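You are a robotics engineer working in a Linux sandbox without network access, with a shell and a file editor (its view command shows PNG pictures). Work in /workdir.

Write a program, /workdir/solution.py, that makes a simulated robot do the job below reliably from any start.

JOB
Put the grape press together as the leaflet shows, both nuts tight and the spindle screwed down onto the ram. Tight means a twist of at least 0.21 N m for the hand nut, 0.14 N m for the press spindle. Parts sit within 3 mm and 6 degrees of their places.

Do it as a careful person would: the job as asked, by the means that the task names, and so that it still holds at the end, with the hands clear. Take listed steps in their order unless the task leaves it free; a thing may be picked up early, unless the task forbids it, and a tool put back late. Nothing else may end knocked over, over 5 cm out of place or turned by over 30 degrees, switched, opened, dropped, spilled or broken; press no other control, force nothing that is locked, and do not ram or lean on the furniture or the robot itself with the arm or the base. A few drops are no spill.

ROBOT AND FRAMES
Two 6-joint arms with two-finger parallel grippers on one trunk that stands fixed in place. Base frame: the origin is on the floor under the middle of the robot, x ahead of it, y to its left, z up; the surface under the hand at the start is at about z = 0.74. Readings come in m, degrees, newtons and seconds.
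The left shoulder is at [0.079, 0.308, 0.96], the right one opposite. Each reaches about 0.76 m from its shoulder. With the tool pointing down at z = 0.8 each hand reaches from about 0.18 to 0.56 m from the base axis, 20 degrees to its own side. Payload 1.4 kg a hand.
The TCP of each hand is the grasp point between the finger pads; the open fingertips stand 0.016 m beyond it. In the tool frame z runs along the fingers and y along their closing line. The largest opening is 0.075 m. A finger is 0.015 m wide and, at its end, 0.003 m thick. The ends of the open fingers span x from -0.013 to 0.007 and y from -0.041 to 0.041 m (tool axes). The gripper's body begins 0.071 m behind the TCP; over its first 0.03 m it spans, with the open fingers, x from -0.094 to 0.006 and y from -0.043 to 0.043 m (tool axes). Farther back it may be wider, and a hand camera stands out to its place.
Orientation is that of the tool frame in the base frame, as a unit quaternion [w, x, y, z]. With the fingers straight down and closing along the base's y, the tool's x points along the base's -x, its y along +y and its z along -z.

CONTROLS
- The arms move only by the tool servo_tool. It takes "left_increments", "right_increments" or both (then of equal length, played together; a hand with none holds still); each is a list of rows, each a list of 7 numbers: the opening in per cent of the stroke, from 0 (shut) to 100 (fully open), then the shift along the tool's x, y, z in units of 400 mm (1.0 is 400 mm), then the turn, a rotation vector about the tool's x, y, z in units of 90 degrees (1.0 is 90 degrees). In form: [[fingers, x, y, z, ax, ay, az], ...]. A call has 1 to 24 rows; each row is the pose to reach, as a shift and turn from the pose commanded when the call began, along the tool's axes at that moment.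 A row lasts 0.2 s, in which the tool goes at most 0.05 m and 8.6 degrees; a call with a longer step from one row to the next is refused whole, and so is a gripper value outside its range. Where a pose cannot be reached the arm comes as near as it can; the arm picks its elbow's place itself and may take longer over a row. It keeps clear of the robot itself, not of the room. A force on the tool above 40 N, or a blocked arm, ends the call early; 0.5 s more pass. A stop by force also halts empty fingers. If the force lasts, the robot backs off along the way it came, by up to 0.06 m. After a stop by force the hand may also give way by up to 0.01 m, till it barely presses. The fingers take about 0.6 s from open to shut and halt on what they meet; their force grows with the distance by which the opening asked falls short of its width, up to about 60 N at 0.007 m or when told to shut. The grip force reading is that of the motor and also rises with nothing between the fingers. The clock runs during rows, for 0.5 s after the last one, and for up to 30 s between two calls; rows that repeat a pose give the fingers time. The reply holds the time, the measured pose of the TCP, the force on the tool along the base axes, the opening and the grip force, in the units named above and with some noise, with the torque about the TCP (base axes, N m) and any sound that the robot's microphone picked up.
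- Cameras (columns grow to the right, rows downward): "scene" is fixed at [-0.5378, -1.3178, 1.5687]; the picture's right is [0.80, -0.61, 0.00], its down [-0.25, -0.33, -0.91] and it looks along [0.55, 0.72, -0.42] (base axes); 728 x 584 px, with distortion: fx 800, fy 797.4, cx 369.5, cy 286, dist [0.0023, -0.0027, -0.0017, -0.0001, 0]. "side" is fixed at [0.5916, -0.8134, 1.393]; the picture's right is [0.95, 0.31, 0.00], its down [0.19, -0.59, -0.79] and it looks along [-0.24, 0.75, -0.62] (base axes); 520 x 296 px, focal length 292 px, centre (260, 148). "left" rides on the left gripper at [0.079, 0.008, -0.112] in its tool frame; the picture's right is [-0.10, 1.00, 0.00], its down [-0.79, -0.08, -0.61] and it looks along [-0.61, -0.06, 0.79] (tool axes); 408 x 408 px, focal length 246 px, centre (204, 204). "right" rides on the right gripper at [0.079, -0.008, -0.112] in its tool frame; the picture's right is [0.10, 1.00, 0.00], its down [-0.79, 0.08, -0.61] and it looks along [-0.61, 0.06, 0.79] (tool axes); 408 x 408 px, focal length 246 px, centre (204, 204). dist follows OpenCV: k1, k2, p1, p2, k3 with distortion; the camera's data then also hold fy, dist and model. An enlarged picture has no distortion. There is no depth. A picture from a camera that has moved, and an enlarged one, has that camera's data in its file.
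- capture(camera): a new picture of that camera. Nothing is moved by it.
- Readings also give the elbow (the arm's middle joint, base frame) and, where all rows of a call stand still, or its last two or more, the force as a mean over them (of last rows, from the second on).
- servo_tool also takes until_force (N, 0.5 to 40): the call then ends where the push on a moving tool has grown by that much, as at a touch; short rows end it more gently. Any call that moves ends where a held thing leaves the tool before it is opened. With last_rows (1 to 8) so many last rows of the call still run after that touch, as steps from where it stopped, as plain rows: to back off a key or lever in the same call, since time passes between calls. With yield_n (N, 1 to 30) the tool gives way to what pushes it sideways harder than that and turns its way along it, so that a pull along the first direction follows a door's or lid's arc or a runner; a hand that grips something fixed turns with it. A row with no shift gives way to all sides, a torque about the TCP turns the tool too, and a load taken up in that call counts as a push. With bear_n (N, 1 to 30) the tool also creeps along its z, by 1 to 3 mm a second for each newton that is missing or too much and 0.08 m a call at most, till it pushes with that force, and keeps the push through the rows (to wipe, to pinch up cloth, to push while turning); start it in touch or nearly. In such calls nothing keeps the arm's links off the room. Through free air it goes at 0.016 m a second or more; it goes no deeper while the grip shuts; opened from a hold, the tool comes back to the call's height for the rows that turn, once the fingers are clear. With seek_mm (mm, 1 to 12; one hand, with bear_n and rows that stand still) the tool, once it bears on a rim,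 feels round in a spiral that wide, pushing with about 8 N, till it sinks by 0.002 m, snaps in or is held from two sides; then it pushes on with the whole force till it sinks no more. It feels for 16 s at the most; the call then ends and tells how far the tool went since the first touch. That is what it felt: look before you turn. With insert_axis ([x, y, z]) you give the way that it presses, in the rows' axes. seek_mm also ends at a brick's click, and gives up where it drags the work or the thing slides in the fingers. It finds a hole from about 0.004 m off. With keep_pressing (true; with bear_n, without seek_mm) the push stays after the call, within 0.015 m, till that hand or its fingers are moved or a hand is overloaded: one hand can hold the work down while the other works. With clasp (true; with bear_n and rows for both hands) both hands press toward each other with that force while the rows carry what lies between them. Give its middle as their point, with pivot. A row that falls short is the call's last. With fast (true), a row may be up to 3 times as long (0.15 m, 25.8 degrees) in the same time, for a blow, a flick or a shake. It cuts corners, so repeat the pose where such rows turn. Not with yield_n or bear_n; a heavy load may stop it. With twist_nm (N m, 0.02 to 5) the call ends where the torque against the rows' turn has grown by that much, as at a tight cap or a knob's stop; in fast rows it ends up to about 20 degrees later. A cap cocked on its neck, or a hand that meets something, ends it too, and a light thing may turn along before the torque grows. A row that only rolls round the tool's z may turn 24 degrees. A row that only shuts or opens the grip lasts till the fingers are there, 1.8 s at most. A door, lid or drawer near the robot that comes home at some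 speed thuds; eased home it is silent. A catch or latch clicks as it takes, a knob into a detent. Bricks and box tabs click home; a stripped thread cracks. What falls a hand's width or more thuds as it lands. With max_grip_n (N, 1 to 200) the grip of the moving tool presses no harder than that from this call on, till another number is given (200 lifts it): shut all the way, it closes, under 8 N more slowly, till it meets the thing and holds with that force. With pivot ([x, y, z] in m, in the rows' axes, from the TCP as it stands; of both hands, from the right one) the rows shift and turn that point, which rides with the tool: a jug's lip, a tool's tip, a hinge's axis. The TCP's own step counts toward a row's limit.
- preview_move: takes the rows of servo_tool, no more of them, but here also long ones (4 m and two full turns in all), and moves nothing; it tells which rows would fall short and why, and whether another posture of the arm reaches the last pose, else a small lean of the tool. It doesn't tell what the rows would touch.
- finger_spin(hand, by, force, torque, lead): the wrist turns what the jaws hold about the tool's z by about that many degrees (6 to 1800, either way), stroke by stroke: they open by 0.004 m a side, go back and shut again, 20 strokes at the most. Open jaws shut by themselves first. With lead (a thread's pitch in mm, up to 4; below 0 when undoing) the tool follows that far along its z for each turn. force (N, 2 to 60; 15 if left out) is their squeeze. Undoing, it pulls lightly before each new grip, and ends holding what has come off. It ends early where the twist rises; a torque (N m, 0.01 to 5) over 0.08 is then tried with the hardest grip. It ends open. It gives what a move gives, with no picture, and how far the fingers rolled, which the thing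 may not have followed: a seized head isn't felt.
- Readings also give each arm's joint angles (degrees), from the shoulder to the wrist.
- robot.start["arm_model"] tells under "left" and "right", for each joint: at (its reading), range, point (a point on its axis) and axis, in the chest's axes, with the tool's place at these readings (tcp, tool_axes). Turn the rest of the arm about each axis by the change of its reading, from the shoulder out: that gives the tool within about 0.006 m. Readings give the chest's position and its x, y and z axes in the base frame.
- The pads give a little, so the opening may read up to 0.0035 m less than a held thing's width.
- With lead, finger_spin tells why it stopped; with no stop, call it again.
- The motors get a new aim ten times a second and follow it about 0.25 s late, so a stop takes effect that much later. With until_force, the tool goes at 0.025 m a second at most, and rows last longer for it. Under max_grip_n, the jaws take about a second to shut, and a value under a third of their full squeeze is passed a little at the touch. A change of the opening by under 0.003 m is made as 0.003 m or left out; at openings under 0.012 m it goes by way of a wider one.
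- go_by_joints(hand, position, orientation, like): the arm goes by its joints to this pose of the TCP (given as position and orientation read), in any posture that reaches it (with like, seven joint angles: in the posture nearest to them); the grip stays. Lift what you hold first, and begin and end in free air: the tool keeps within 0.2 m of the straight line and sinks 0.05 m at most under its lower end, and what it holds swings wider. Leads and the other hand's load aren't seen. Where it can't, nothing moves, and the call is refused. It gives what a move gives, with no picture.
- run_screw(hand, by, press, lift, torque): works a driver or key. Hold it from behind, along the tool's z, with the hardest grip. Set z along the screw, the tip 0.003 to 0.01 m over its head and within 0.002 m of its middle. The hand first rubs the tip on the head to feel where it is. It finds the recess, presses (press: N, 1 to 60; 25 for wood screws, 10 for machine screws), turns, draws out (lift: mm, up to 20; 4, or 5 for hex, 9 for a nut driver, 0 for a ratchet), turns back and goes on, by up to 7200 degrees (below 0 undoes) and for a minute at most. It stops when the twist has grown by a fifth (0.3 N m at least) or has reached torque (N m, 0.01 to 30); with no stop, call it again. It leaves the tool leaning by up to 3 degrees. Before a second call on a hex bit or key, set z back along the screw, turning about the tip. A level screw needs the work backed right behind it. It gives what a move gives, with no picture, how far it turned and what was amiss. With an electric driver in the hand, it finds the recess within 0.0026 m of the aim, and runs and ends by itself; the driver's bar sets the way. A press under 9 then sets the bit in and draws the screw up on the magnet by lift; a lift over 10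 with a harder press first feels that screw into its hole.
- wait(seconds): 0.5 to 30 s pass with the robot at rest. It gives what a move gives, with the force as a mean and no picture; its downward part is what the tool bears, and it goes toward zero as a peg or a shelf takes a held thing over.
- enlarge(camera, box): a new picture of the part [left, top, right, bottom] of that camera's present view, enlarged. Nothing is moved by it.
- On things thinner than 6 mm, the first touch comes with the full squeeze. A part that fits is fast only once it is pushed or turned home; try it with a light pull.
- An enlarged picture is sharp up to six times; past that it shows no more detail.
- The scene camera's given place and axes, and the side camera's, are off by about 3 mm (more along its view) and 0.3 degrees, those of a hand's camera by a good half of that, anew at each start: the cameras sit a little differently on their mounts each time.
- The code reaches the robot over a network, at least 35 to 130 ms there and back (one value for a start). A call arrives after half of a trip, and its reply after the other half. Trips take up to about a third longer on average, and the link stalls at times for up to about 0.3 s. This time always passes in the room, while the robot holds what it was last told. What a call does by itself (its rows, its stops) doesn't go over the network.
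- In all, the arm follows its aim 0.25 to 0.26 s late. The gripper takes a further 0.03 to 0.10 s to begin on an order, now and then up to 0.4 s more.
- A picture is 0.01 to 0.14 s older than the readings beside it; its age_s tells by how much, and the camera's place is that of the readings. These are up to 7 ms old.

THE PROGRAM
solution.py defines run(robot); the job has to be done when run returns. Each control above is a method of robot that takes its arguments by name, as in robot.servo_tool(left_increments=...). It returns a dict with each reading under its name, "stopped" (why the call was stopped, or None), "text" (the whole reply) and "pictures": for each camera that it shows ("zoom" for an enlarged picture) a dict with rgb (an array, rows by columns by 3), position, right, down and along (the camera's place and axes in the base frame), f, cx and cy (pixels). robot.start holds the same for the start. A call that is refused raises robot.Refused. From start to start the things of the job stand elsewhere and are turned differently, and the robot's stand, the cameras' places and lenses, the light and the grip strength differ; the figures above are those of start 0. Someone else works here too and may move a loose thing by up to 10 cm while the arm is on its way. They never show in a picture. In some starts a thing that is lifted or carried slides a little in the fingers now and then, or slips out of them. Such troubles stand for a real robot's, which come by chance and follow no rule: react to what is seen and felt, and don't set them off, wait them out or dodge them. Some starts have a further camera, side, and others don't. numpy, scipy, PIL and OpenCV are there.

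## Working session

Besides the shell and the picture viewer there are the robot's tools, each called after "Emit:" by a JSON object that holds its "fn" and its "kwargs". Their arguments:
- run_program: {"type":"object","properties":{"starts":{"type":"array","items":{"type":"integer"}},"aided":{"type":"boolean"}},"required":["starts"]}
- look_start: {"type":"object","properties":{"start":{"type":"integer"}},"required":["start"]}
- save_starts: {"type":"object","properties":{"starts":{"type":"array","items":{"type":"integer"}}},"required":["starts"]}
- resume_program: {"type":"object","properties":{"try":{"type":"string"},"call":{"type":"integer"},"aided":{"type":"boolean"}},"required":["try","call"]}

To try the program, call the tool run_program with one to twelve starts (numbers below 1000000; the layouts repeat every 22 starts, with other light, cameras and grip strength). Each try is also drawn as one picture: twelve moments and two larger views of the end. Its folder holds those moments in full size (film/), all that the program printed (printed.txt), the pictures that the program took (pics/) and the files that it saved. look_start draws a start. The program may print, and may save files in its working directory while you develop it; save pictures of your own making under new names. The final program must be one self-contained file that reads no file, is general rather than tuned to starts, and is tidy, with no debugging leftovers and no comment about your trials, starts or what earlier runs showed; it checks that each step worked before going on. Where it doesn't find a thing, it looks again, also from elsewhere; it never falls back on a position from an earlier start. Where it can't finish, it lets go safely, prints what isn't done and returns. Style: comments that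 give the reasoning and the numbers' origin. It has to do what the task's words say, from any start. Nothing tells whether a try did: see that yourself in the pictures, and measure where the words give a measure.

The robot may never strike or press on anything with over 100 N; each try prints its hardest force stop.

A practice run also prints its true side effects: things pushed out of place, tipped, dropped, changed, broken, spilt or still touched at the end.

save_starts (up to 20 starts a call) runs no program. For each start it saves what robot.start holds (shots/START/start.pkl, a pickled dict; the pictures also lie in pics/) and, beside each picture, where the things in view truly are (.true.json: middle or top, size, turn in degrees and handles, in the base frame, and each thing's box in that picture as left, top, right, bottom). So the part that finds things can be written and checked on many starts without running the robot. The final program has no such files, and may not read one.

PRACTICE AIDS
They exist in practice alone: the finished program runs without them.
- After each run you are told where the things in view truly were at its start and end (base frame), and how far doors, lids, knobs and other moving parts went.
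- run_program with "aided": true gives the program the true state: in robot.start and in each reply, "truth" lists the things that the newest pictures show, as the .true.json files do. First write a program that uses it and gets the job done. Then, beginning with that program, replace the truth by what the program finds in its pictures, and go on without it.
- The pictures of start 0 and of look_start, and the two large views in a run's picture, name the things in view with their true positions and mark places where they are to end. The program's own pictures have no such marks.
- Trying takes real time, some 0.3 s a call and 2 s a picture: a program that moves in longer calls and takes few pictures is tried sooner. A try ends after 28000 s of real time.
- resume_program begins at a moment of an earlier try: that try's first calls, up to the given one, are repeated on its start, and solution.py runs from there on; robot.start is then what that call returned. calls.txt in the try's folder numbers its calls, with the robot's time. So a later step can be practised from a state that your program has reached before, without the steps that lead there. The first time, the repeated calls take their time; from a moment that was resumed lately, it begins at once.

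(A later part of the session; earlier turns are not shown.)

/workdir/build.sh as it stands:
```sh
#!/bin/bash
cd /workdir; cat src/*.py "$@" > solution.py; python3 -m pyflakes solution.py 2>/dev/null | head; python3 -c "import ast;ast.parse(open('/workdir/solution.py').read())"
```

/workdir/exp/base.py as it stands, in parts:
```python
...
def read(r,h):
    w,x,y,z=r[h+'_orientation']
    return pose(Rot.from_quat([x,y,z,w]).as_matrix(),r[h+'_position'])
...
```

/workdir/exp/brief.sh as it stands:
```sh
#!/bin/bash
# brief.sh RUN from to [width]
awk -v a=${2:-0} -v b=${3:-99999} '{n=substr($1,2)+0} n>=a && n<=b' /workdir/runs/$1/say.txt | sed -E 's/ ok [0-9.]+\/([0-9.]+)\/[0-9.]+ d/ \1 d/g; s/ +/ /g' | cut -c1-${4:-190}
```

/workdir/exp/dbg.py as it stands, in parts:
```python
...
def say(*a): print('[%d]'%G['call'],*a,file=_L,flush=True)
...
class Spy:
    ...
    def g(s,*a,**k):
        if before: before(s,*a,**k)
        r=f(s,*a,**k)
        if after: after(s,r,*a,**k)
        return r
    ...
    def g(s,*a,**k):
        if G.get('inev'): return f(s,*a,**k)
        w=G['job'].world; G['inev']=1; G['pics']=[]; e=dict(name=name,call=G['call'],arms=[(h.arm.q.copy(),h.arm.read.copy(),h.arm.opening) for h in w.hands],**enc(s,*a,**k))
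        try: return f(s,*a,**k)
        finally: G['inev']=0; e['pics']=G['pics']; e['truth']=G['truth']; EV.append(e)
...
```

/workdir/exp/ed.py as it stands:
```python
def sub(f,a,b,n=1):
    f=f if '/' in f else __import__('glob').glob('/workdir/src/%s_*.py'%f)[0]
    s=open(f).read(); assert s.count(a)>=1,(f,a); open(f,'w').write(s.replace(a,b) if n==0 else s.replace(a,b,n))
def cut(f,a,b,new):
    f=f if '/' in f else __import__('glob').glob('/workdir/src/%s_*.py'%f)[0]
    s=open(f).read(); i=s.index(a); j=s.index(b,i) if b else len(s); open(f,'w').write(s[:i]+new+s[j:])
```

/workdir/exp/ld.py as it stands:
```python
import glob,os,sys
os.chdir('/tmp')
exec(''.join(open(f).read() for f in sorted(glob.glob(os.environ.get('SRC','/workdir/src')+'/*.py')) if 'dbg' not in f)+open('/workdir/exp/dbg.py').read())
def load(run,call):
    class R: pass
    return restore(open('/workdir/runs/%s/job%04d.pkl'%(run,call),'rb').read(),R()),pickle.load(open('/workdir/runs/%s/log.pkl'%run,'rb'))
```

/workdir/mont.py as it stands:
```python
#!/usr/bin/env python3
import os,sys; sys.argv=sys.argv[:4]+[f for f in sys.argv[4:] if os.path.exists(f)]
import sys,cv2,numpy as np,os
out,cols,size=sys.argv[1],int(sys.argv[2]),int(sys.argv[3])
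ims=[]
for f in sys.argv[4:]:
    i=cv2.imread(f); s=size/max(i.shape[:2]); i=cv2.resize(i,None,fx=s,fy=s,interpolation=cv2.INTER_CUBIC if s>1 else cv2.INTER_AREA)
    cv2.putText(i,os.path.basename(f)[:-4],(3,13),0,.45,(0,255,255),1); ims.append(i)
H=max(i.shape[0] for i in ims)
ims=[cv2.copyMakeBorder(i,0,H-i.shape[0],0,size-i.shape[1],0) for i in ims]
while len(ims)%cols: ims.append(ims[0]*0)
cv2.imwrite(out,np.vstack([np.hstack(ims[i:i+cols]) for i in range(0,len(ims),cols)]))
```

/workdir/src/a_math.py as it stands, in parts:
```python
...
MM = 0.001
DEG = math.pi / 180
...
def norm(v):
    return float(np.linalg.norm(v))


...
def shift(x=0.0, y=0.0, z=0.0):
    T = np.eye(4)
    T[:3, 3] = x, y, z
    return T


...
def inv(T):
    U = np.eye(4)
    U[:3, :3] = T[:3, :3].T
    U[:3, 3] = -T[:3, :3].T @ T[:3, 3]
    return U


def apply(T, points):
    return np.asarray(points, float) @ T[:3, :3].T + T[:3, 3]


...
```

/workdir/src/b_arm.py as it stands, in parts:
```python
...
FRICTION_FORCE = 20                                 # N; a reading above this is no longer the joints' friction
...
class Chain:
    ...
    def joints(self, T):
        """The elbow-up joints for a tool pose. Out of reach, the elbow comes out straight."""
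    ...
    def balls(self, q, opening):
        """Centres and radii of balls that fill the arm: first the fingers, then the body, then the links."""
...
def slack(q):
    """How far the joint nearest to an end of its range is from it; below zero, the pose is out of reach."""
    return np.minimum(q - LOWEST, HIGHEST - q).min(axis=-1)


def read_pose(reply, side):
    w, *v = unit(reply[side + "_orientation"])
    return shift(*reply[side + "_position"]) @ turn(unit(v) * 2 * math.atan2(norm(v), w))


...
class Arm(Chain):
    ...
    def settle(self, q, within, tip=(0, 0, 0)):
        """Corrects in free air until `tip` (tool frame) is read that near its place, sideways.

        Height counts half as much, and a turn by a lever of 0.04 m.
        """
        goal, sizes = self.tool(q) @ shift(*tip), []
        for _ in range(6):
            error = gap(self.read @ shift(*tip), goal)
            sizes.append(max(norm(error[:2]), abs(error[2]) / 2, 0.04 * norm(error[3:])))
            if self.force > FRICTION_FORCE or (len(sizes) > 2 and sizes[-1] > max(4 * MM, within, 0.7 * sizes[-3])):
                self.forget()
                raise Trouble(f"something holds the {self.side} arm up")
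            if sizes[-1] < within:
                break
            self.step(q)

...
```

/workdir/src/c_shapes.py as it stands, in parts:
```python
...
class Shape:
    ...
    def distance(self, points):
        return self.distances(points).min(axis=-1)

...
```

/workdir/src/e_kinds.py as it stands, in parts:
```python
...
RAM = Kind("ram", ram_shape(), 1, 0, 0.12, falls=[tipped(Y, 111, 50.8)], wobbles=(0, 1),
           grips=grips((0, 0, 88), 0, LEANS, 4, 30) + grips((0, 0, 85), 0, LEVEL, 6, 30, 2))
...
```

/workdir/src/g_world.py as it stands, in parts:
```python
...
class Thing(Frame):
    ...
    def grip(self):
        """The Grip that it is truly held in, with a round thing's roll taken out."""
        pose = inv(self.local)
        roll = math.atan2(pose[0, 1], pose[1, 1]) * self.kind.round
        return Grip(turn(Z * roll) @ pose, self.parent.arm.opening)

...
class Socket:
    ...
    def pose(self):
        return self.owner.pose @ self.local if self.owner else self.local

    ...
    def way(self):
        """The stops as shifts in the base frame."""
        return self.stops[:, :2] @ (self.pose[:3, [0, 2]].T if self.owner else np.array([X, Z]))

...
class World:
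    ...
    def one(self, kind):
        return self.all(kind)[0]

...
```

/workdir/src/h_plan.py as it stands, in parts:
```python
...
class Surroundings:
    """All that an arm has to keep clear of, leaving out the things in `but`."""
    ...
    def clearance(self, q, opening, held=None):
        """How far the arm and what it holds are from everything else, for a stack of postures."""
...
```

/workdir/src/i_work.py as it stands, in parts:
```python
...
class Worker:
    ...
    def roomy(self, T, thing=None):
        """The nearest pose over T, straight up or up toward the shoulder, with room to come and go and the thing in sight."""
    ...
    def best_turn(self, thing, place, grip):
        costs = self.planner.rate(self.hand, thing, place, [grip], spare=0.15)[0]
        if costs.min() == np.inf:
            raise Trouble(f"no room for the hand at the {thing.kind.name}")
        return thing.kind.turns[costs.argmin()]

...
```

```bash
cd /workdir && cat > /tmp/e.py <<'E'
exec(open('/workdir/exp/ed.py').read())
sub('b','''            if self.force > FRICTION_FORCE or (len(sizes) > 2 and sizes[-1] > max(4 * MM, within, 0.7 * sizes[-3])):
''','''            # A joint that breaks loose may overshoot once; an arm that is held up stays far off.
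            stuck = len(sizes) > 2 and min(sizes[-3:]) > max(4 * MM, within, 0.7 * sizes[-3])
            if stuck or self.force > FRICTION_FORCE:
''')
E
python3 /tmp/e.py; exp/brief.sh 026_start4 336 352 170 | grep -v -E "settle|travel"; exp/brief.sh 026_start8 270 312 170 | grep -v -E "settle|travel"; for s in 4 8 10; do grep -E "twist (1[0-9]|20|45) " runs/026_start$s/say.txt | awk '{print $1,$3,$(NF-6)}' | tr '\n' ';' | cut -c1-600; echo; done
```

```text
[339] study pan 0.91 d1.8, stap 0.88 d2.4, z:pan 0.93 d0.1, z:stap 0.99 d0.4 miss(0.4 1.1 1.5|-0.2 0.2 -0.4) err[-0.3 -1.7 0.1] t0
[340] GOAL ram
[340] SURVEY missing []
[341] PICK right ram at [ 411.6 -219.2 790.2] cost 0.1 t=405
[343] LOSE ram [ 411.9 -219. 790.2]
[344] study ram GONE 1.00/0.16/0.02 d0.0 tilt0
[344] TROUBLE the ram isn't seen where it should be
[345] GOAL ram
[349] confirm ram True 0.79/0.94/0.99 z 0.90/0.99 [ 313. -216. 790.] tilt 0 [-1.4 2.5 0.1] 
[349] SURVEY missing []
[349] PICK right ram at [ 312.6 -216.5 789.9] cost 0.2 t=411
[352] study ram 0.89 d0.8, z:ram 0.93 d0.4 tilt0
[272] creep [-0. 0. 8.] 3 lag 1.3 (0.5 -0.3 1.3|0.1 -0.2 -0.1)
[274] study pan no 0.00/0.00/0.00 d0.0, stap 0.94 d0.1, z:stap 0.97 d0.2 miss(0.5 -0.4 26.1|-0.4 0.0 0.0) err[ 0.6 0.6 -0.3] t1
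[282] creep [-0.1 0.1 26. ] 8 lag 2.5 (1.5 -0.6 2.5|-0.1 -0.6 -0.1)
[282] lower True (1.5 -0.6 1.5|-0.1 -0.6 -0.1)
[287] study pan no 0.01/0.00/0.00 d0.0, stap 1.00 d1.2, z:stap 1.00 d0.6 miss(-0.1 -1.4 0.6|-0.8 0.1 0.5) err[ 1.1 0.5 -0.7] t0
[287] GOAL staple
[287] SURVEY missing []
[289] PICK right staple at [ 487. -312.2 758.6] cost 0.5 t=333
[291] LOSE staple [ 485.9 -313. 758.6]
[292] study stap GONE 1.00/0.54/0.73 d0.0 tilt0
[292] TROUBLE the staple isn't seen where it should be
[293] GOAL staple
[297] confirm staple True 1.00/0.98/0.99 z 0.93/0.98 [ 472. -315. 759.] tilt 0 [8.7 1.6 0.1] 
[297] SURVEY missing []
[297] PICK right staple at [ 471.9 -315.5 758.6] cost 0.6 t=342
[300] study stap 0.85 d1.1, z:stap 0.93 d0.6 tilt0
[306] study stap 0.88 d0.3, z:stap 0.92 d0.5 tilt0
[613] 10 -8.;[620] 10 -2.;[627] 10 -6.;[636] 10 4.;[643] 10 -6.;[650] 10 -6.;[659] 10 -2.;[666] 10 -2.;[674] 10 5.;[683] 10 17.;[690] 10 10.;[697] 10 -2.;[709] 45 49.;[710] 45 -42.;[711] 45 35.;[712] 45 35.;[713] 45 -21.;[714] 45 42.;[715] 45 -33.;[716] 45 25.;[717] 45 35.;[718] 45 -24.;[719] 45 9.;[720] 45 31.;[782] 10 -12.;[789] 10 0.;[796] 10 -4.;[805] 10 -1.;[812] 10 3.;[819] 10 7.;[828] 10 3.;[835] 10 -10.;[842] 10 3.;[851] 10 -2.;[858] 10 -9.;[865] 10 9.;[878] 45 30.;[879] 45 5.;[880] 45 38.;[881] 45 37.;[882] 45 37.;[883] 45 13.;[884] 45 10.;[885] 45 -16.;[886] 45 14.;[887] 45 35.;[888]

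[739] 10 16.;[744] 10 -9.;[749] 10 2.;[756] 10 19.;[761] 10 14.;[766] 10 8.;[773] 10 -13.;[778] 10 13.;[783] 10 -5.;[790] 10 12.;[795] 10 13.;[800] 10 3.;[807] 10 15.;[812] 10 2.;[817] 10 -10.;[824] 10 3.;[831] 45 -36.;[832] 45 -37.;[833] 45 -15.;[834] 45 -34.;[835] 45 -40.;[836] 45 -47.;[837] 45 15.;[838] 45 -40.;[839] 45 -38.;[899] 10 7.;[904] 10 -2.;[909] 10 16.;[916] 10 14.;[921] 10 9.;[926] 10 -14.;[933] 10 2.;[938] 10 5.;[945] 10 12.;[952] 10 5.;[957] 10 -1.;[962] 10 -6.;[969] 10 18.;[974] 10 22.;[979] 10 20.;[986] 10 11.;[991] 10 13.;[996] 10 14.;[1003] 10 13.;[1009] 45 -14.;[1010] 45 7

[591] 10 12.;[596] 10 6.;[601] 10 17.;[608] 10 17.;[613] 10 12.;[618] 10 -2.;[625] 10 16.;[630] 10 10.;[635] 10 9.;[642] 10 17.;[647] 10 24.;[652] 10 2.;[659] 10 12.;[664] 10 24.;[669] 10 24.;[676] 10 15.;[681] 10 13.;[686] 10 18.;[693] 10 6.;[704] 45 0.;[705] 45 -19.;[706] 45 -23.;[707] 45 -13.;[708] 45 -3.;[709] 45 -17.;[710] 45 -14.;[711] 45 -26.;[712] 45 -20.;[713] 45 -24.;[714] 45 -19.;[715] 45 -10.;[781] 10 0.;[788] 10 11.;[795] 10 10.;[804] 10 3.;[811] 10 11.;[818] 10 11.;[827] 10 5.;[834] 10 -4.;[841] 10 -3.;[850] 10 8.;[857] 10 13.;[864] 10 14.;[873] 45 15.;[874] 45 -20.;[875] 45 23.;
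```

```bash
cd /workdir && cat > exp/tw.sh <<'E'
#!/bin/bash
# twist readings (z, cN m) of the last hard strokes
for r in "$@"; do grep -E "twist (19|20|45) |SCREW" /workdir/runs/$r/say.txt | sed -E 's/.*SCREW +[a-z]+ ([a-z]+).*/|\1:/; s/.*twist [0-9]+ [A-Za-z]+ \[.* (-?[0-9]+)\.\].*/\1/' | tr '\n' ' ' | cut -c1-400; echo; done
E
chmod +x exp/tw.sh; exp/tw.sh 026_start4 026_start8 026_start10; ./build.sh exp/dbg.py
```

```text
|nut: 6 14 13 13 22 20 23 22 26 34 32 42 |nut: 6 9 10 11 10 18 19 23 22 31 26 36 39 48 |spindle: 21 22 23 15 18 22 23 46 

|nut: 24 25 25 24 24 35 41 37 43 |nut: 20 34 46 |spindle: 17 12 37 

|nut: 14 12 16 15 17 7 20 20 24 25 35 42 |nut: 9 14 10 11 18 15 18 17 26 34 34 42 |spindle: 32 
```

Emit:
{"fn": "run_program", "kwargs": {"starts": [11,12,13,14], "aided": true}}

```text
start 11: the program ran to its end; ended at 1803 s after 1016 calls; force stops 0; side effects: none; picture: runs/027_start11/film.png
truly, at the start (base frame, m): press pan middle [0.388, 0.111, 0.825], turned -79.0 degrees; strainer dish middle [0.285, 0.343, 0.748], turned 153.0 degrees; basket half middle [0.514, 0.311, 0.782], turned 81.0 degrees; basket half middle [0.462, 0.549, 0.782], turned -156.0 degrees; brass staple middle [0.509, -0.352, 0.759], turned 6.0 degrees; spacer tube middle [0.276, 0.491, 0.812], turned -86.0 degrees; brass staple middle [0.553, -0.13, 0.759], turned -43.0 degrees; spacer tube middle [0.346, 0.496, 0.812], turned -86.0 degrees; press ram middle [0.396, -0.133, 0.79], turned -10.0 degrees; crossbar middle [0.247, -0.228, 0.751], turned -66.0 degrees; hand nut middle [0.349, -0.229, 0.749], turned -10.0 degrees; hand nut middle [0.411, -0.23, 0.749], turned 93.0 degrees; press spindle middle [0.327, -0.41, 0.757], turned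 38.0 degrees; spacer holder middle [0.311, 0.494, 0.765], turned -86.0 degrees; press parts holder middle [0.495, -0.17, 0.76], turned -90.0 degrees
truly, at the end (base frame, m): press pan middle [0.388, 0.111, 0.825], turned -79.0 degrees; strainer dish middle [0.402, 0.115, 0.761], turned -138.0 degrees; basket half middle [0.395, 0.145, 0.795], turned 101.0 degrees; basket half middle [0.408, 0.082, 0.795], turned -79.0 degrees; brass staple middle [0.476, 0.129, 0.828], turned 103.0 degrees; spacer tube middle [0.421, 0.015, 0.809], turned -120.0 degrees; brass staple middle [0.327, 0.1, 0.828], turned -79.0 degrees; spacer tube middle [0.382, 0.212, 0.809], turned -134.0 degrees; press ram middle [0.401, 0.115, 0.806], turned 12.0 degrees; crossbar middle [0.402, 0.114, 0.877], turned -79.0 degrees; hand nut middle [0.421, 0.016, 0.897], turned -27.0 degrees; hand nut middle [0.382, 0.212, 0.897], turned 111.0 degrees; press spindle middle [0.402, 0.114, 0.897], turned 55.0 degrees; spacer holder middle [0.311, 0.493, 0.765], turned -86.0 degrees
The press is put together, with the nuts and the spindle tight.
calls 1016 real 3981 cpu 492 sim 1803

start 12: the program ran to its end; ended at 1355 s after 826 calls; force stops 0; side effects: none; picture: runs/027_start12/film.png
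truly, at the start (base frame, m): press pan middle [0.41, 0.132, 0.825], turned 8.0 degrees; strainer dish middle [0.228, 0.376, 0.748], turned -171.0 degrees; basket half middle [0.431, 0.327, 0.782], turned 73.0 degrees; basket half middle [0.466, 0.502, 0.782], turned -17.0 degrees; brass staple middle [0.306, -0.229, 0.759], turned 18.0 degrees; spacer tube middle [0.207, 0.546, 0.812], turned -70.0 degrees; brass staple middle [0.275, -0.199, 0.759], turned 179.0 degrees; spacer tube middle [0.273, 0.571, 0.812], turned -70.0 degrees; press ram middle [0.371, -0.342, 0.79], turned 178.0 degrees; crossbar middle [0.204, -0.187, 0.751], turned 98.0 degrees; hand nut middle [0.208, 0.123, 0.749], turned 71.0 degrees; hand nut middle [0.369, -0.169, 0.749], turned 158.0 degrees; press spindle middle [0.553, -0.106, 0.757], turned 112.0 degrees; press parts holder middle [0.445, -0.12, 0.76], turned -90.0 degrees; press leaflet middle [0.672, 0.204, 0.873], turned -86.0 degrees; spacer holder middle [0.24, 0.559, 0.765], turned -70.0 degrees
truly, at the end (base frame, m): press pan middle [0.41, 0.132, 0.825], turned 8.0 degrees; strainer dish middle [0.408, 0.146, 0.761], turned -44.0 degrees; basket half middle [0.439, 0.152, 0.795], turned 8.0 degrees; basket half middle [0.376, 0.142, 0.795], turned -172.0 degrees; brass staple middle [0.397, 0.224, 0.828], turned 12.0 degrees; spacer tube middle [0.507, 0.159, 0.809], turned 180.0 degrees; brass staple middle [0.418, 0.072, 0.828], turned -169.0 degrees; spacer tube middle [0.31, 0.133, 0.809], turned -151.0 degrees; press ram middle [0.409, 0.145, 0.806], turned 46.0 degrees; crossbar middle [0.409, 0.146, 0.877], turned -173.0 degrees; hand nut middle [0.209, 0.123, 0.749], turned 70.0 degrees; hand nut middle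 [0.507, 0.16, 0.897], turned -164.0 degrees; press spindle middle [0.553, -0.106, 0.757], turned 112.0 degrees; spacer holder middle [0.24, 0.559, 0.765], turned -69.0 degrees
T65 the left arm was stopped: stopped in row 4 (left hand): the held thing left the tool; the commanded pose is now the measured one
T86 the left arm was stopped: stopped in row 6 (left hand): the held thing left the tool; the commanded pose is now the measured one
T548 something holds the left arm up
T789 the left arm finds no clear way
T791 the left arm finds no clear way
T793 the left arm finds no clear way
T795 the left arm finds no clear way
T797 the left arm finds no clear way
T799 the left arm finds no clear way
T801 the left arm finds no clear way
T803 the left arm finds no clear way
T805 the left arm finds no clear way
T807 the left arm finds no clear way
Not done: nut, spindle, because the left arm finds no clear way.
calls 826 real 3437 cpu 528 sim 1355

start 13: the program ran to its end; ended at 1445 s after 1003 calls; force stops 0; side effects: none; picture: runs/027_start13/film.png
truly, at the start (base frame, m): press pan middle [0.443, 0.024, 0.825], turned -172.0 degrees; strainer dish middle [0.321, 0.235, 0.748], turned 69.0 degrees; basket half middle [0.527, 0.27, 0.782], turned 81.0 degrees; basket half middle [0.56, 0.397, 0.782], turned -110.0 degrees; brass staple middle [0.254, -0.091, 0.759], turned 149.0 degrees; spacer tube middle [0.284, 0.4, 0.812], turned -115.0 degrees; brass staple middle [0.598, -0.144, 0.759], turned -42.0 degrees; spacer tube middle [0.347, 0.37, 0.812], turned -115.0 degrees; press ram middle [0.377, -0.29, 0.79], turned 1.0 degrees; crossbar middle [0.281, -0.336, 0.751], turned -96.0 degrees; hand nut middle [0.326, -0.154, 0.749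], turned -137.0 degrees; hand nut middle [0.358, -0.472, 0.749], turned -141.0 degrees; press spindle middle [0.71, -0.389, 0.757], turned -32.0 degrees; spacer holder middle [0.315, 0.385, 0.765], turned -115.0 degrees; press parts holder middle [0.545, -0.27, 0.76], turned -90.0 degrees
truly, at the end (base frame, m): press pan middle [0.443, 0.024, 0.825], turned -172.0 degrees; strainer dish middle [0.473, 0.1, 0.77], turned 42.0 degrees; basket half middle [0.527, 0.27, 0.782], turned 81.0 degrees; basket half middle [0.56, 0.397, 0.782], turned -110.0 degrees; brass staple middle [0.254, -0.091, 0.759], turned 149.0 degrees; spacer tube middle [0.284, 0.4, 0.812], turned -115.0 degrees; brass staple middle [0.598, -0.144, 0.759], turned -42.0 degrees; spacer tube middle [0.347, 0.37, 0.812], turned -115.0 degrees; press ram middle [0.342, -0.307, 0.79], turned -1.0 degrees; crossbar middle [0.276, -0.336, 0.751], turned -94.0 degrees; hand nut middle [0.326, -0.154, 0.749], turned -137.0 degrees; hand nut middle [0.358, -0.472, 0.749], turned -141.0 degrees; press spindle middle [0.71, -0.389, 0.757], turned -32.0 degrees; spacer holder middle [0.315, 0.385, 0.765], turned -115.0 degrees
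T75 the left arm was stopped: stopped in row 6 (left hand): the held thing left the tool; the commanded pose is now the measured one
T99 the left arm was stopped: stopped in row 9 (left hand): the held thing left the tool; the commanded pose is now the measured one
T219 no strainer dish can be brought to its place
T330 no strainer dish can be brought to its place
T439 no strainer dish can be brought to its place
T543 no strainer dish can be brought to its place
T678 no strainer dish can be brought to its place
T795 no strainer dish can be brought to its place
T900 no strainer dish can be brought to its place
T1002 no strainer dish can be brought to its place
Not done: strainer dish, basket half, staple, ram, spacer tube, crossbar, nut, spindle, because no strainer dish can be brought to its place.
calls 1003 real 3382 cpu 610 sim 1445

start 14: the simulator could not run this start; take another
```

```bash
cd /workdir; exp/brief.sh 027_start13 44 135 170 | grep -v -E "settle" | head -60
```

```text
[44] confirm spacer tube True 0.93/0.68/0.93 z 0.85/0.93 [301. 396. 813.] tilt 1 [17.3 -3.8 0.9] 
[45] travel 1 (-3.3 -0.4 2.4|0.5 0.4 -0.8)
[48] confirm spacer tube False 0.73/0.66/0.96 z 0.40/0.93 [723. 154. 797.] tilt 0 [ 376.3 -215.5 -14.9] 
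[49] travel 1 (0.3 1.3 -0.5|0.7 -0.6 0.5)
[50] travel 1 (-1.3 -1.4 -0.5|0.2 0.8 -0.3)
[53] confirm parts holder True 1.00/0.89/0.94 z 0.92/0.92 [ 536. -291. 762.] tilt 0 [ -9.1 -20.9 2. ] 
[54] travel 1 (0.7 1.2 -0.5|-0.2 0.2 -0.1)
[57] confirm spacer tube False 0.75/0.65/0.96 z 0.51/0.96 [193. 395. 796.] tilt 0 [-90.8 -4.9 -16. ] 
[58] travel 1 (0.5 -1.5 -0.4|-0.6 -0.2 0.4)
[61] confirm spacer tube True 0.83/0.96/0.94 z 0.91/0.97 [365. 352. 813.] tilt 0 [ 18.2 -17.6 0.6] WRONG
[61] SURVEY missing []
[61] GOAL strainer dish
[61] SURVEY missing []
[62] travel 1 (0.8 1.9 0.4|-0.0 -0.4 0.3)
[62] PICK left strainer dish at [330.9 218.4 748.5] cost 0.0 t=148
[64] travel 2 (-1.5 1.1 -1.9|0.0 0.0 0.1)
[66] study dish 1.00 d1.4, z:dish 1.00 d0.3 tilt0
[72] study dish 1.00 d1.1, z:dish 1.00 d0.2 tilt0
[75] STOP stopped in row 6 (left hand): the held thing left the tool; the commanded pose is now the measured one
[75] TROUBLE the left arm was stopped: stopped in row 6 (left hand): the held thing left the tool; the commanded pose is now the measured one
[77] LOSE strainer dish [331.8 218.8 775.3]
[78] GOAL strainer dish
[79] travel 1 (0.6 -1.5 2.5|-0.2 -0.2 0.3)
[82] confirm strainer dish True 1.00/0.78/0.98 z 1.00/0.98 [336. 221. 749.] tilt 0 [ 10.1 -17.9 0.5] 
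[82] SURVEY missing []
[82] PICK left strainer dish at [336.1 221.1 748.5] cost 0.0 t=168
[83] travel 1 (-0.4 0.4 2.6|-0.0 -0.4 0.2)
[85] study dish 1.00 d0.5, z:dish 1.00 d0.1 tilt0
[91] study dish 1.00 d0.3, z:dish 1.00 d0.1 tilt0
[98] study dish 1.00 d2.7, z:dish 1.00 d0.1 tilt0
[98] held (2.9 0.5 -0.3|-0.1 0.0 -0.0) open 2.3 tilt 0
[98] PUT left strainer dish pan [442.2 -16.2 752.1] t=183
[99] STOP stopped in row 9 (left hand): the held thing left the tool; the commanded pose is now the measured one
[99] TROUBLE the left arm was stopped: stopped in row 9 (left hand): the held thing left the tool; the commanded pose is now the measured one
[101] LOSE strainer dish [470.2 75.6 890.1]
[101] GOAL strainer dish
[102] travel 1 (2.6 -0.1 -0.2|-0.0 -0.4 -0.3)
[105] travel 1 (-1.1 1.2 0.4|0.4 0.3 0.5)
[106] travel 1 (-3.5 1.5 -5.1|-0.6 0.3 -0.1)
[109] travel 1 (2.5 -2.4 1.0|-0.4 -0.1 2.1)
[110] travel 1 (-1.2 -1.2 0.6|-0.4 0.5 -0.8)
[113] travel 1 (-1.6 1.0 0.3|0.0 0.3 -0.3)
[116] travel 1 (0.4 1.7 0.6|0.6 0.0 0.7)
[117] travel 1 (-2.4 -0.3 -4.8|-0.5 0.6 -0.3)
[120] travel 1 (-6.3 -1.2 -7.1|-0.8 0.0 0.9)
[123] travel 1 (-4.5 0.1 -7.2|-0.9 0.8 1.6)
[126] travel 1 (0.6 1.4 0.5|0.3 -0.1 0.8)
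[127] travel 1 (-3.2 -1.9 0.1|-0.4 0.3 -0.9)
[130] travel 1 (-1.6 -1.0 6.7|-0.5 -0.7 -0.3)
[133] travel 1 (-2.6 3.7 -7.3|0.5 0.5 0.0)
```

View /workdir/runs/027_start13/film.png

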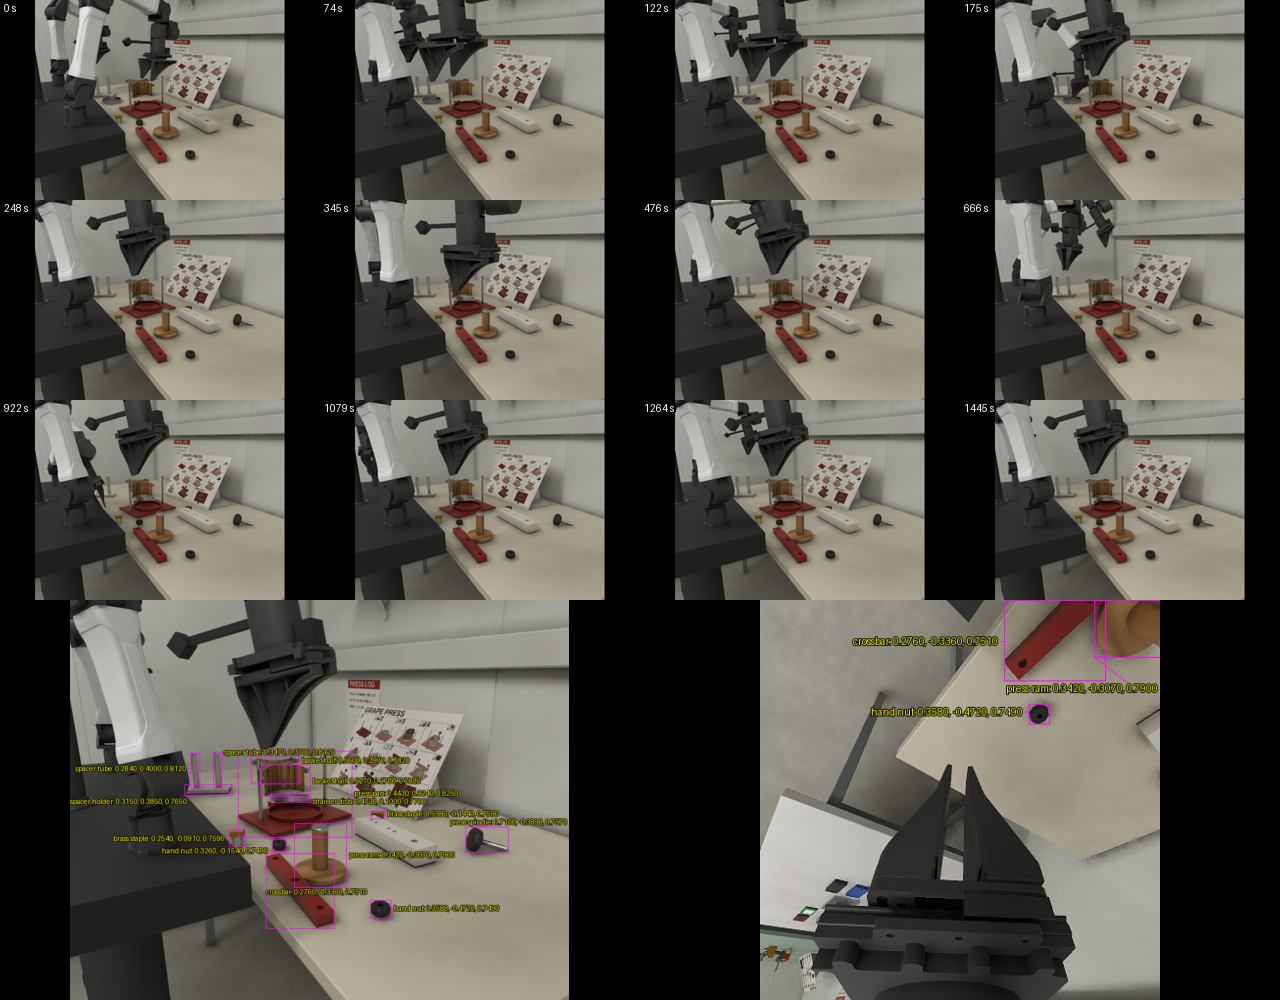

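```bash
cd /workdir && for r in runs/02[4-7]*; do grep -E "left the tool" $r/say.txt | grep STOP | head -3 | while read l; do n=$(echo $l | sed -E 's/\[([0-9]+)\].*/\1/'); echo "$r $n $(grep -E 'PICK|PUT|SCREW' $r/say.txt | awk -v c=$n '{k=substr($1,2)+0} k<=c' | tail -1 | cut -c1-45) $(grep LOSE $r/say.txt | awk -v c=$n '{k=substr($1,2)+0} k>=c' | head -1)"; done; done; ls runs/027_start13/pics | sed -n '150,175p' | grep png | tr '\n' ' '; grep -E "^(10[0-9]|11[0-2]) " runs/027_start13/calls.txt | tr '\n' ';'
```

```text
runs/024_start5 606 [605] PUT left crossbar None [465. 355. 740.] [608] LOSE crossbar [406.2 -14.  834.3]
runs/024_start6 76 [64] PICK left strainer dish at [304.7 450.9  [78] LOSE strainer dish [303.9 450.1 782. ]
runs/024_start6 1028 [1016] PICK right spindle at [ 569.1 -213.2   [1030] LOSE spindle [ 572.9 -211.9  853. ]
runs/024_start6 1252 [1251] PUT left spindle crossbar [490.8 233.5 [1254] LOSE spindle [493.2 228.5 942. ]
runs/025_start1 187 [186] PUT left basket half pan [424.8 189.8 7 [189] LOSE basket half [493.6 394.8 881.5]
runs/025_start3 71 [70] PUT left strainer dish pan [514.  129.9  [73] LOSE strainer dish [406.3 325.3 795.4]
runs/025_start3 585 [584] PUT left crossbar pan [514.  130.4 865. [587] LOSE crossbar [345.7  93.5 810.9]
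runs/025_start3 1058 [1057] PUT left spindle crossbar [512.9 129.4 [1060] LOSE spindle [440.3 269.1 860.6]
runs/025_start9 974 [873] SCREW left nut lean 0 [105. -75.] t=107 
runs/025_start9 989 [977] SCREW left nut lean 0 [105. -75.] t=130 
runs/025_start9 1002 [993] SCREW left nut lean 0 [105. -75.] t=132 
runs/027_start11 862 [758] SCREW left nut lean 0 [ 90. -90.] t=123 
runs/027_start12 65 [64] PUT left strainer dish pan [409.6 153.6  [67] LOSE strainer dish [254.4 360.3 824.8]
runs/027_start12 86 [83] PUT left strainer dish pan [409.6 153.5  [88] LOSE strainer dish [414.9 151.8 838.6]
runs/027_start13 75 [62] PICK left strainer dish at [330.9 218.4  [77] LOSE strainer dish [331.8 218.8 775.3]
runs/027_start13 99 [98] PUT left strainer dish pan [442.2 -16.2  [101] LOSE strainer dish [470.2  75.6 890.1]
1020_left.png 1022_left.png 1023_left.png 1026_left.png 1027_left.png 102_zoom.png 1030_right.png 1031_right.png 1033_right.png 1034_right.png 1036_right.png 1037_right.png 1039_right.png 100 187.1 s go_by_joints;101 187.9 s servo_tool;102 189.7 s servo_tool;103 189.8 s capture;104 190.2 s capture;105 194.0 s servo_tool;106 198.2 s servo_tool;107 198.3 s capture;108 198.6 s capture;109 203.4 s servo_tool;110 206.8 s servo_tool;111 206.9 s capture;112 207.3 s capture;
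```

```bash
cd /workdir && python3 mont.py mine/m.png 3 480 runs/027_start13/ov0103.jpg runs/027_start13/ov0104.jpg runs/027_start13/ov0107.jpg runs/027_start13/ov0111.jpg  runs/027_start13/ov0114.jpg runs/027_start13/ov0118.jpg; exp/brief.sh 027_start12 780 792 170
```

```text
[781] study nut 0.99 d0.1, z:nut 0.84 d0.1 tilt0
[782] settle (-0.5 0.6 0.2|-0.4 0.2 0.0) 0 (-0.5 0.6 0.2|-0.4 0.2 0.0)
[784] study nut 0.91 d0.1, z:nut 0.87 d0.1 tilt0
[784] settle (-0.2 -0.3 0.6|-0.5 0.2 0.1) 0 (-0.2 -0.3 0.6|-0.5 0.2 0.1)
[785] settle (-0.0 -0.6 1.2|-0.4 0.1 -0.0) 0 (-0.0 -0.6 1.2|-0.4 0.1 -0.0)
[789] study nut 0.92 d0.5, z:nut 0.90 d0.1 tilt1
[789] held (0.8 0.2 1.7|-0.2 0.8 -0.0) open 30.7 tilt 10
[789] PUT left nut pan [312. 140.7 895.6] t=1292
[789] TROUBLE the left arm finds no clear way
[791] GOAL nut
[791] SURVEY missing []
[791] PUT left nut pan [312. 140.7 895.6] t=1296
[791] TROUBLE the left arm finds no clear way
```

View /workdir/mine/m.png

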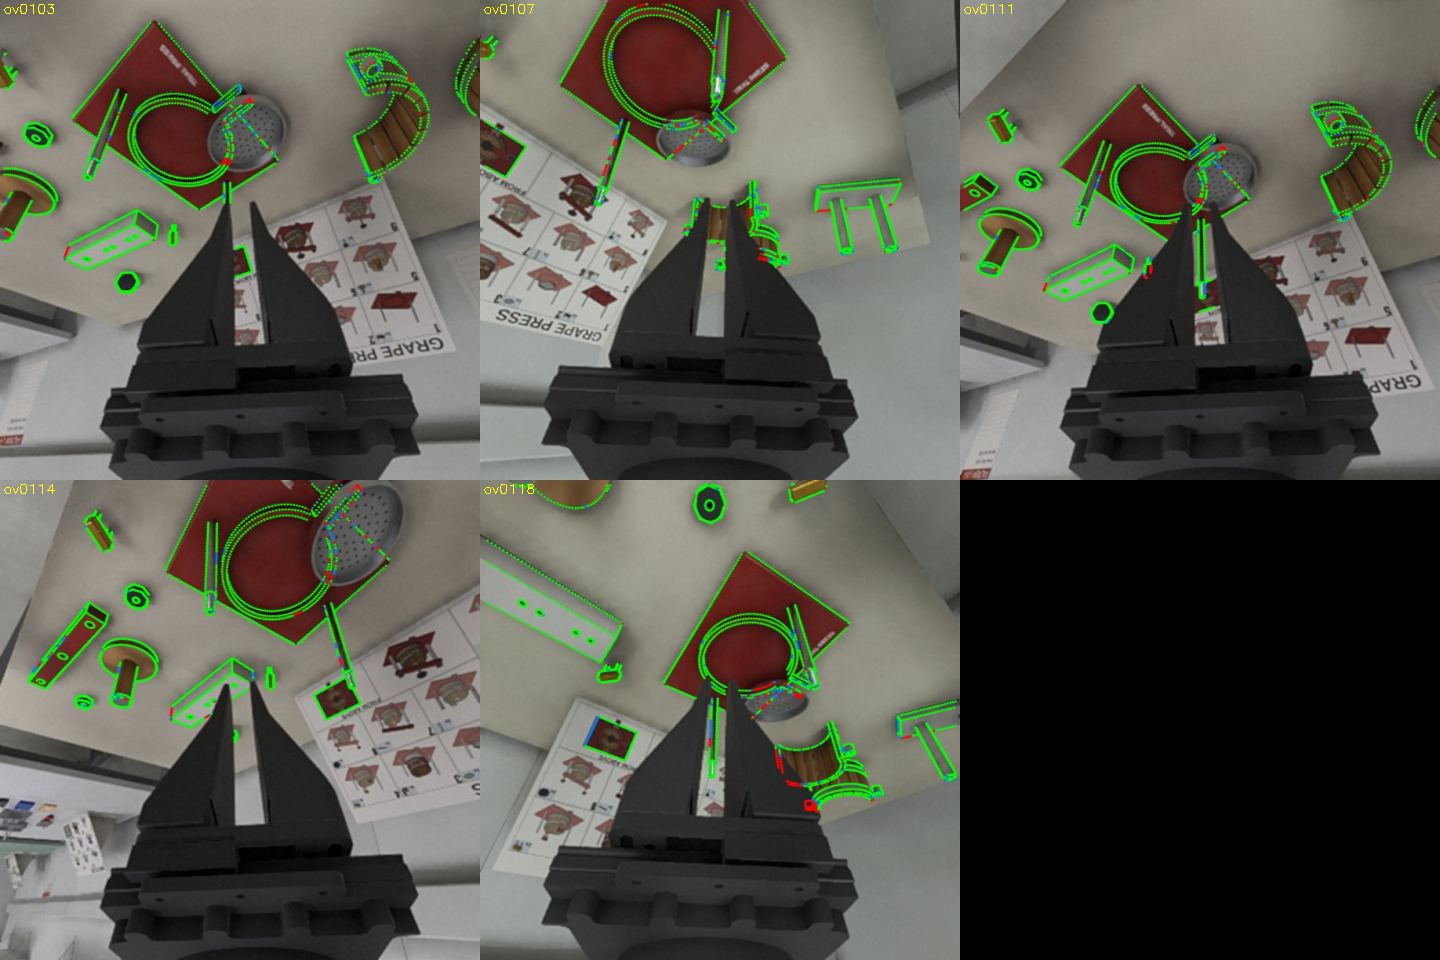

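```bash
cd /workdir && export OMP_NUM_THREADS=1 OPENBLAS_NUM_THREADS=1; cat > /tmp/d1.py <<'E'
exec(open('/workdir/exp/ld.py').read())
st,EVs=pickle.load(open('/workdir/runs/027_start13/events.pkl','rb'))
last=None
for e in EVs:
    t=[t for t in e['truth'] if t['name']=='press ram']
    if t:
        c=np.array(t[0]['centre'])/MM
        if last is None or norm(c-last)>1: print(lc if last is not None else '',e['call'],e['name'],e.get('side'),c)
        last=c; lc=e['call']
job,L=load('027_start13',101)
w=job.world; sp=w.one(RAM); out=[]
for i in range(len(L)):
    r=L[i][2]
    for h in w.hands:
      s=h.arm.side
      if s+'_position' in r:
        q=h.arm.joints(read_pose(r,s))+h.offset; c,rad=h.arm.balls(q,r[s+'_opening'])
        d=sp.shape.distance(apply(inv(sp.pose),c))-rad; out.append((round(d.min()/MM),i+1,s))
print(sorted(out)[:4])
job,L=load('027_start12',791); w=job.world; hand=w.hands[0]; wk=job.workers[hand]; nut=wk.held
place=[g for g in job.steps[6] if not g.tight][0].start
spin=wk.best_turn(nut,place,nut.grip); T=shift(*place.way[0])@place.pose@spin@nut.grip.pose; R=wk.roomy(T); q=hand.arm.joints(R)
S=Surroundings(w,hand); print(hand.q/DEG,q/DEG,hand.pose[:3,3]/MM,R[:3,3]/MM,S.clearance(np.array([hand.q,q]),0.031,nut)/MM)
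for dz in range(0,260,30):
    for dx,dy in ((0,0),(0,.05),(0,.1),(.03,.1)):
        qq=hand.arm.joints(shift(dx,dy,dz*MM)@hand.pose); print('%5.0f/%3.0f'%(S.clearance(qq[None],0.031,nut)[0]/MM,slack(qq)/DEG),end='')
    print()
E
python3 /tmp/d1.py; sed -n '/^def trunk_shape/,/^$/p' src/c_shapes.py
```

```text
 3 look left [ 377. -290.  790.]
552 556 look left [ 342. -307.  790.]
[(114, 1, 'right'), (160, 565, 'right'), (162, 311, 'right'), (162, 421, 'right')]
[-48.1  26.9 122.7  40.2   0.1  -3.1] [-46.6   2.8 109.3  67.1 -10.4  94.6] [212.5 126.  785.5] [312.  140.2 957.4] [ 4.8 27. ]
    5/ 46  -22/ 40  -12/ 33  -12/ 39
   -0/ 39  -30/ 42   -2/ 35  -24/ 41
   10/ 33  -17/ 35    6/ 36   -6/ 36
   28/ 26    7/ 28   24/ 29   10/ 28
   30/ 19   27/ 21   30/ 21   28/ 21
   30/ 13   30/ 14   30/ 14   30/ 14
   30/  6   30/  7   30/  7   30/  7
   30/ -1   30/ -0   30/ -0   30/  0
   30/ -8   30/ -7   30/ -7   30/ -6
def trunk_shape():
    """The beam that carries the arms, with their feet and a mast; the origin is the chest."""
    s = Shape(50)
    s.box(BLACK, (-80, -432, -172), (169, 432, -110))
    s.ring(BLACK, -46, 0, 0, 30, -110, 800)
    for y in (-300, 300):
        s.ring(BLACK, 60, y, 0, 40, -110, 0)
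    return s.done()
```

```bash
cd /workdir && sed -n '/    def done/,/^def /p' src/c_shapes.py | head -110; sed -n '/^def trace/,/^class Fit/p' src/d_vision.py; sed -n '/^class SieveFit/,$p' src/d_vision.py | head -30
```

```text
    def done(self):
        E, S = np.vstack(self.samples), np.array(self.solids, float)
        self.points, self.tangents, self.face_a, self.face_b = (E[:, k:k + 3] for k in (0, 3, 6, 9))
        (self.bevel, self.side, self.length), self.edges = E[:, 12:15].T, E[:, 15].astype(int)
        self.low, self.high, self.axis = S[:, 0:3] * MM, S[:, 3:6] * MM, S[:, 6:8] * MM
        self.inner, self.outer = S[:, 8] * MM, S[:, 9] * MM
        self.bounds = np.array([self.low.min(axis=0), self.high.max(axis=0)])
        self.middle = self.bounds.mean(axis=0)
        # The skin: points spread evenly just over the surface; under each is a spot to take the colour at.
        cloud = np.random.default_rng(0).uniform(self.bounds[0] - MM, self.bounds[1] + MM, (12000, 3))
        self.skin = cloud[np.abs(self.distance(cloud) - MM) < 0.8 * MM][:260]
        slope = np.stack([self.distance(self.skin + e * 1e-5) - self.distance(self.skin) for e in np.eye(3)], axis=1)
        self.spots = self.skin - unit(slope) * (self.distance(self.skin)[:, None] + MM)
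        self.stuff = S[self.distances(self.skin).argmin(axis=1), 10].astype(int)
        self.bare = S[self.distances(self.points).argmin(axis=1), 10] == STEEL
        if self.marks:
            marks = np.array(self.marks)
            self.spots, self.stuff = marks[:, :3] * MM, marks[:, 3].astype(int)
            self.skin, self.middle = self.spots + Z * MM, self.spots.mean(axis=0)
        self.radius = lengths(np.vstack([self.skin, self.points]) - self.middle).max()
        self.extent = norm(np.abs(self.bounds - self.middle).max(axis=0))
        return self

    def telling(self, eye):
        """How much each spot's colour says, seen from the eye: little at a graze."""
        return TELLING[self.stuff] * np.maximum((unit(self.skin - self.spots) * unit(eye - self.spots)).sum(axis=1), 0.02)

    def distances(self, points):
        """From each point to each solid; below zero inside."""
        p = points[..., None, :]
        box = np.maximum(self.low - p, p - self.high)
        away = lengths(p[..., :2] - self.axis)
        ring = np.maximum(np.where(self.inner > 0, self.inner - away, -1), away - self.outer)
        flat = np.maximum(lengths(np.maximum(box[..., :2], 0)) + np.minimum(box[..., :2].max(axis=-1), 0), ring)
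        return np.hypot(np.maximum(flat, 0), np.maximum(box[..., 2], 0)) + np.minimum(np.maximum(flat, box[..., 2]), 0)

    def distance(self, points):
        return self.distances(points).min(axis=-1)

    def hides(self, points, eye):
        """Whether a solid lies between each point and the eye."""
        p, way = points[:, None], (eye - points + 1e-12)[:, None]
        near, far = (self.low - p) / way, (self.high - p) / way
        enter = np.maximum(np.minimum(near, far).max(axis=-1), 0)
        leave = np.minimum(np.maximum(near, far).min(axis=-1), 1)
        off, flat = p[..., :2] - self.axis, lengths(way[..., :2])
        closest = -(off * way[..., :2]).sum(axis=-1) / flat ** 2
        miss = (off ** 2).sum(axis=-1) - (closest * flat) ** 2
        outer, inner = (np.sqrt(np.maximum(r ** 2 - miss, 0)) / flat for r in (self.outer, self.inner))
        enter, leave = np.maximum(enter, closest - outer), np.minimum(leave, closest + outer)
        return ((enter < leave) & ((enter < closest - inner) | (leave > closest + inner))).any(axis=1)

    def outline(self, eye, most=None):
        """The edge samples that are seen from the eye."""
        sight = unit(eye - self.points)
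        a, b = (self.face_a * sight).sum(axis=1), (self.face_b * sight).sum(axis=1)
        shown = np.flatnonzero((self.side != 0) | np.where(self.bevel > 0, a * b < 0, np.maximum(a, b) > 0.05))
        if most and len(shown) > most:
            shown = shown[np.linspace(0, len(shown) - 1, most).astype(int)]
        tangents, side, bevel = self.tangents[shown], self.side[shown], self.bevel[shown, None]
        outward = self.face_a[shown] + self.face_b[shown]
        across = unit(np.cross(tangents, sight[shown]))
        across *= np.where(side != 0, side, np.sign((across * outward).sum(axis=1)))[:, None]
        points = self.points[shown] + across * bevel
        lifted = points + 0.4 * MM * np.where(bevel > 0, across, outward)
        # Two faces of one colour may meet without a trace, and steel may mirror what lies behind it.
        bound = np.where((a * b <= 0) | (a == b), 1, 0.35) * np.where(self.bare, 0.55, 1)
        samples = Outline(points, lifted, tangents * self.length[shown, None], self.edges[shown], bound[shown])
        return samples.only(~self.hides(lifted, eye))


# The sizes below (mm) were measured in enlarged pictures of the parts. Each part's origin is in the
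# middle of its underside, z up as it sits in the press.
FLOOR, ROD_X, ROD_TOP = 12, 100, 170
DISH_FLOOR, SIEVE_STEP, SIEVE_HOLE = 4, 10, 1.6
EYE_X, EYE_Y, EYE_TOP = 10, 77, 78
LEG, RAM_HEIGHT, TUBE_LENGTH, BAR_HEIGHT, NUT_HEIGHT, SPINDLE_LENGTH = 22, 100, 113, 22, 18, 82
PEG_Y, PEG_FOOT, PEG_TOP, HOLDER_TOP = 35, 16, 51, 40
STAPLE_HOLES, SPINDLE_HOLE = (-70, -5), 68


def pan_shape():
def trace(view, pose, outline):
    """Pixels, normals and lengths in pixels of edge samples."""
    pixels = view.project(apply(pose, outline.points))
    along = view.project(apply(pose, outline.points + outline.pieces)) - pixels
    return pixels, unit(along)[:, ::-1] * [1, -1], lengths(along)


def slopes(view, pose, points, normals):
    """How many pixels each point goes along its normal, for a step along the shape's axes."""
    seen_at = apply(pose, points)
    depthward = -(normals * seen_at[:, :2]).sum(axis=1) / seen_at[:, 2]
    slope = (np.c_[normals, depthward] * view.focal / seen_at[:, 2:]) @ pose[:3, :3]
    return np.c_[slope, np.cross(points, slope)]


def variants(view, shape, pose, doubt):
    """Poses to start a fit from. It finds plain shifts by itself, but other changes of the outline only
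    within some 3 pixels, so these are tried along the two ways in which the doubt warps it the most."""
    outline = shape.outline(inv(pose)[:3, 3], most=150)
    pixels, normals, _ = trace(view, pose, outline)
    shown = view.inside(pixels) & (apply(pose, outline.points)[:, 2] > 0.02)
    poses = [pose]
    if shown.sum() > 10:
        points, normals, root = outline.points[shown], normals[shown], np.linalg.cholesky(doubt)
        J = slopes(view, pose, points, normals) @ root
        shifts = np.linalg.lstsq(normals, J, rcond=0.05)[0]
        _, sizes, ways = np.linalg.svd((J - normals @ shifts) / math.sqrt(len(J)), full_matrices=False)
        depth = apply(pose, points)[:, 2].mean()
        for size, way, most in zip(sizes, ways, (5, 2)):
            count = min(round(2 * size / 2.5), most)
            for sigmas in np.setdiff1d(np.linspace(-2, 2, 2 * count + 1), 0) if count else ():
                poses.append(shift(*-sigmas * shifts @ way * depth / view.focal, 0) @ moved(pose, sigmas * root @ way))
    return poses


def scan(view, shape, pose, reach, hidden=None):
    """How well edges and colours agree with the picture, for each shift of the shape across it."""
    eye = inv(pose)[:3, 3]
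    outline = shape.outline(eye, most=220)
    few = np.arange(min(len(shape.skin), 110))
    few = few[~shape.hides(shape.skin[few], eye)]
    if hidden:
        outline, few = outline.only(~hidden(outline.lifted)), few[~hidden(shape.skin[few])]
    pixels, normals, spans = trace(view, pose, outline)
    slants = np.round(np.arctan2(normals[:, 1], normals[:, 0]) / math.pi * SLANTS).astype(int) % SLANTS
    edges = view.windows(slants, pixels, spans / (spans.sum() + 1e-9), reach)
    spots, weights = view.project(apply(pose, shape.spots[few])), shape.telling(eye)[few]
    return edges, view.windows(SLANTS + shape.stuff[few], spots, weights / (weights.sum() + 1e-9), reach)


def shifted(view, shape, pose, scores):
    """The pose shifted across the picture to where the scores peak."""
    peak = np.array(np.unravel_index(scores.argmax(), scores.shape))[::-1] - len(scores) // 2
    return shift(*(peak * apply(pose, shape.middle)[2] / view.focal), 0) @ pose


class Fit:
class SieveFit(Fit):
    """The dish's rim is faint and doubled, but its holes are crisp. They lie on circles, whatever its turn."""

    def draw_in(self, sigma):
        view = self.view
        points = self.samples(view, SIEVE).points
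        holes = view.dots(SIEVE_HOLE * MM * self.scale)
        if len(points) < 60 or not len(holes):
            return len(points) >= 60
        pitch = 1.2 * MM * self.scale
        steps = np.arange(-(count := min(math.ceil(3 * sigma / pitch), 20)), count + 1) * pitch
        shifts = np.stack(np.meshgrid(steps, steps), axis=-1)
        tree = KDTree(view.project(apply(self.pose, points)))
        away = tree.query(holes - shifts[:, :, None], distance_upper_bound=2 * pitch)[0]
        scores = np.exp(-(away / pitch) ** 2).sum(axis=-1) - 0.3 * (lengths(shifts) / (sigma + pitch)) ** 2
        self.pose = shift(*shifts.reshape(-1, 2)[scores.argmax()] / self.scale, 0) @ self.pose
        outline = self.samples(view, SIEVE)
        if len(outline.points) < 60:
            return False
        for reach in np.array([2, 1.5, 1, 0.7, 0.7]) * MM * self.scale:
            pixels, normals, _ = trace(view, self.pose, outline)
            away, k = KDTree(pixels).query(holes)
            off, near = ((holes - pixels[k]) * normals[k]).sum(axis=1), away < 2 * reach
            self.step(view, outline.only(k), normals[k], off, 4 * near / (1 + (off / (0.5 * reach)) ** 2))
        # Each circle has six holes more than the last, so they are 2 pi / 6 circle steps apart.
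        expected = lengths(outline.pieces).sum() / (SIEVE_STEP * MM * math.tau / 6)
        self.support = min(1.0, (near & (np.abs(off) < reach)).sum() / (0.85 * expected))
        return True
```

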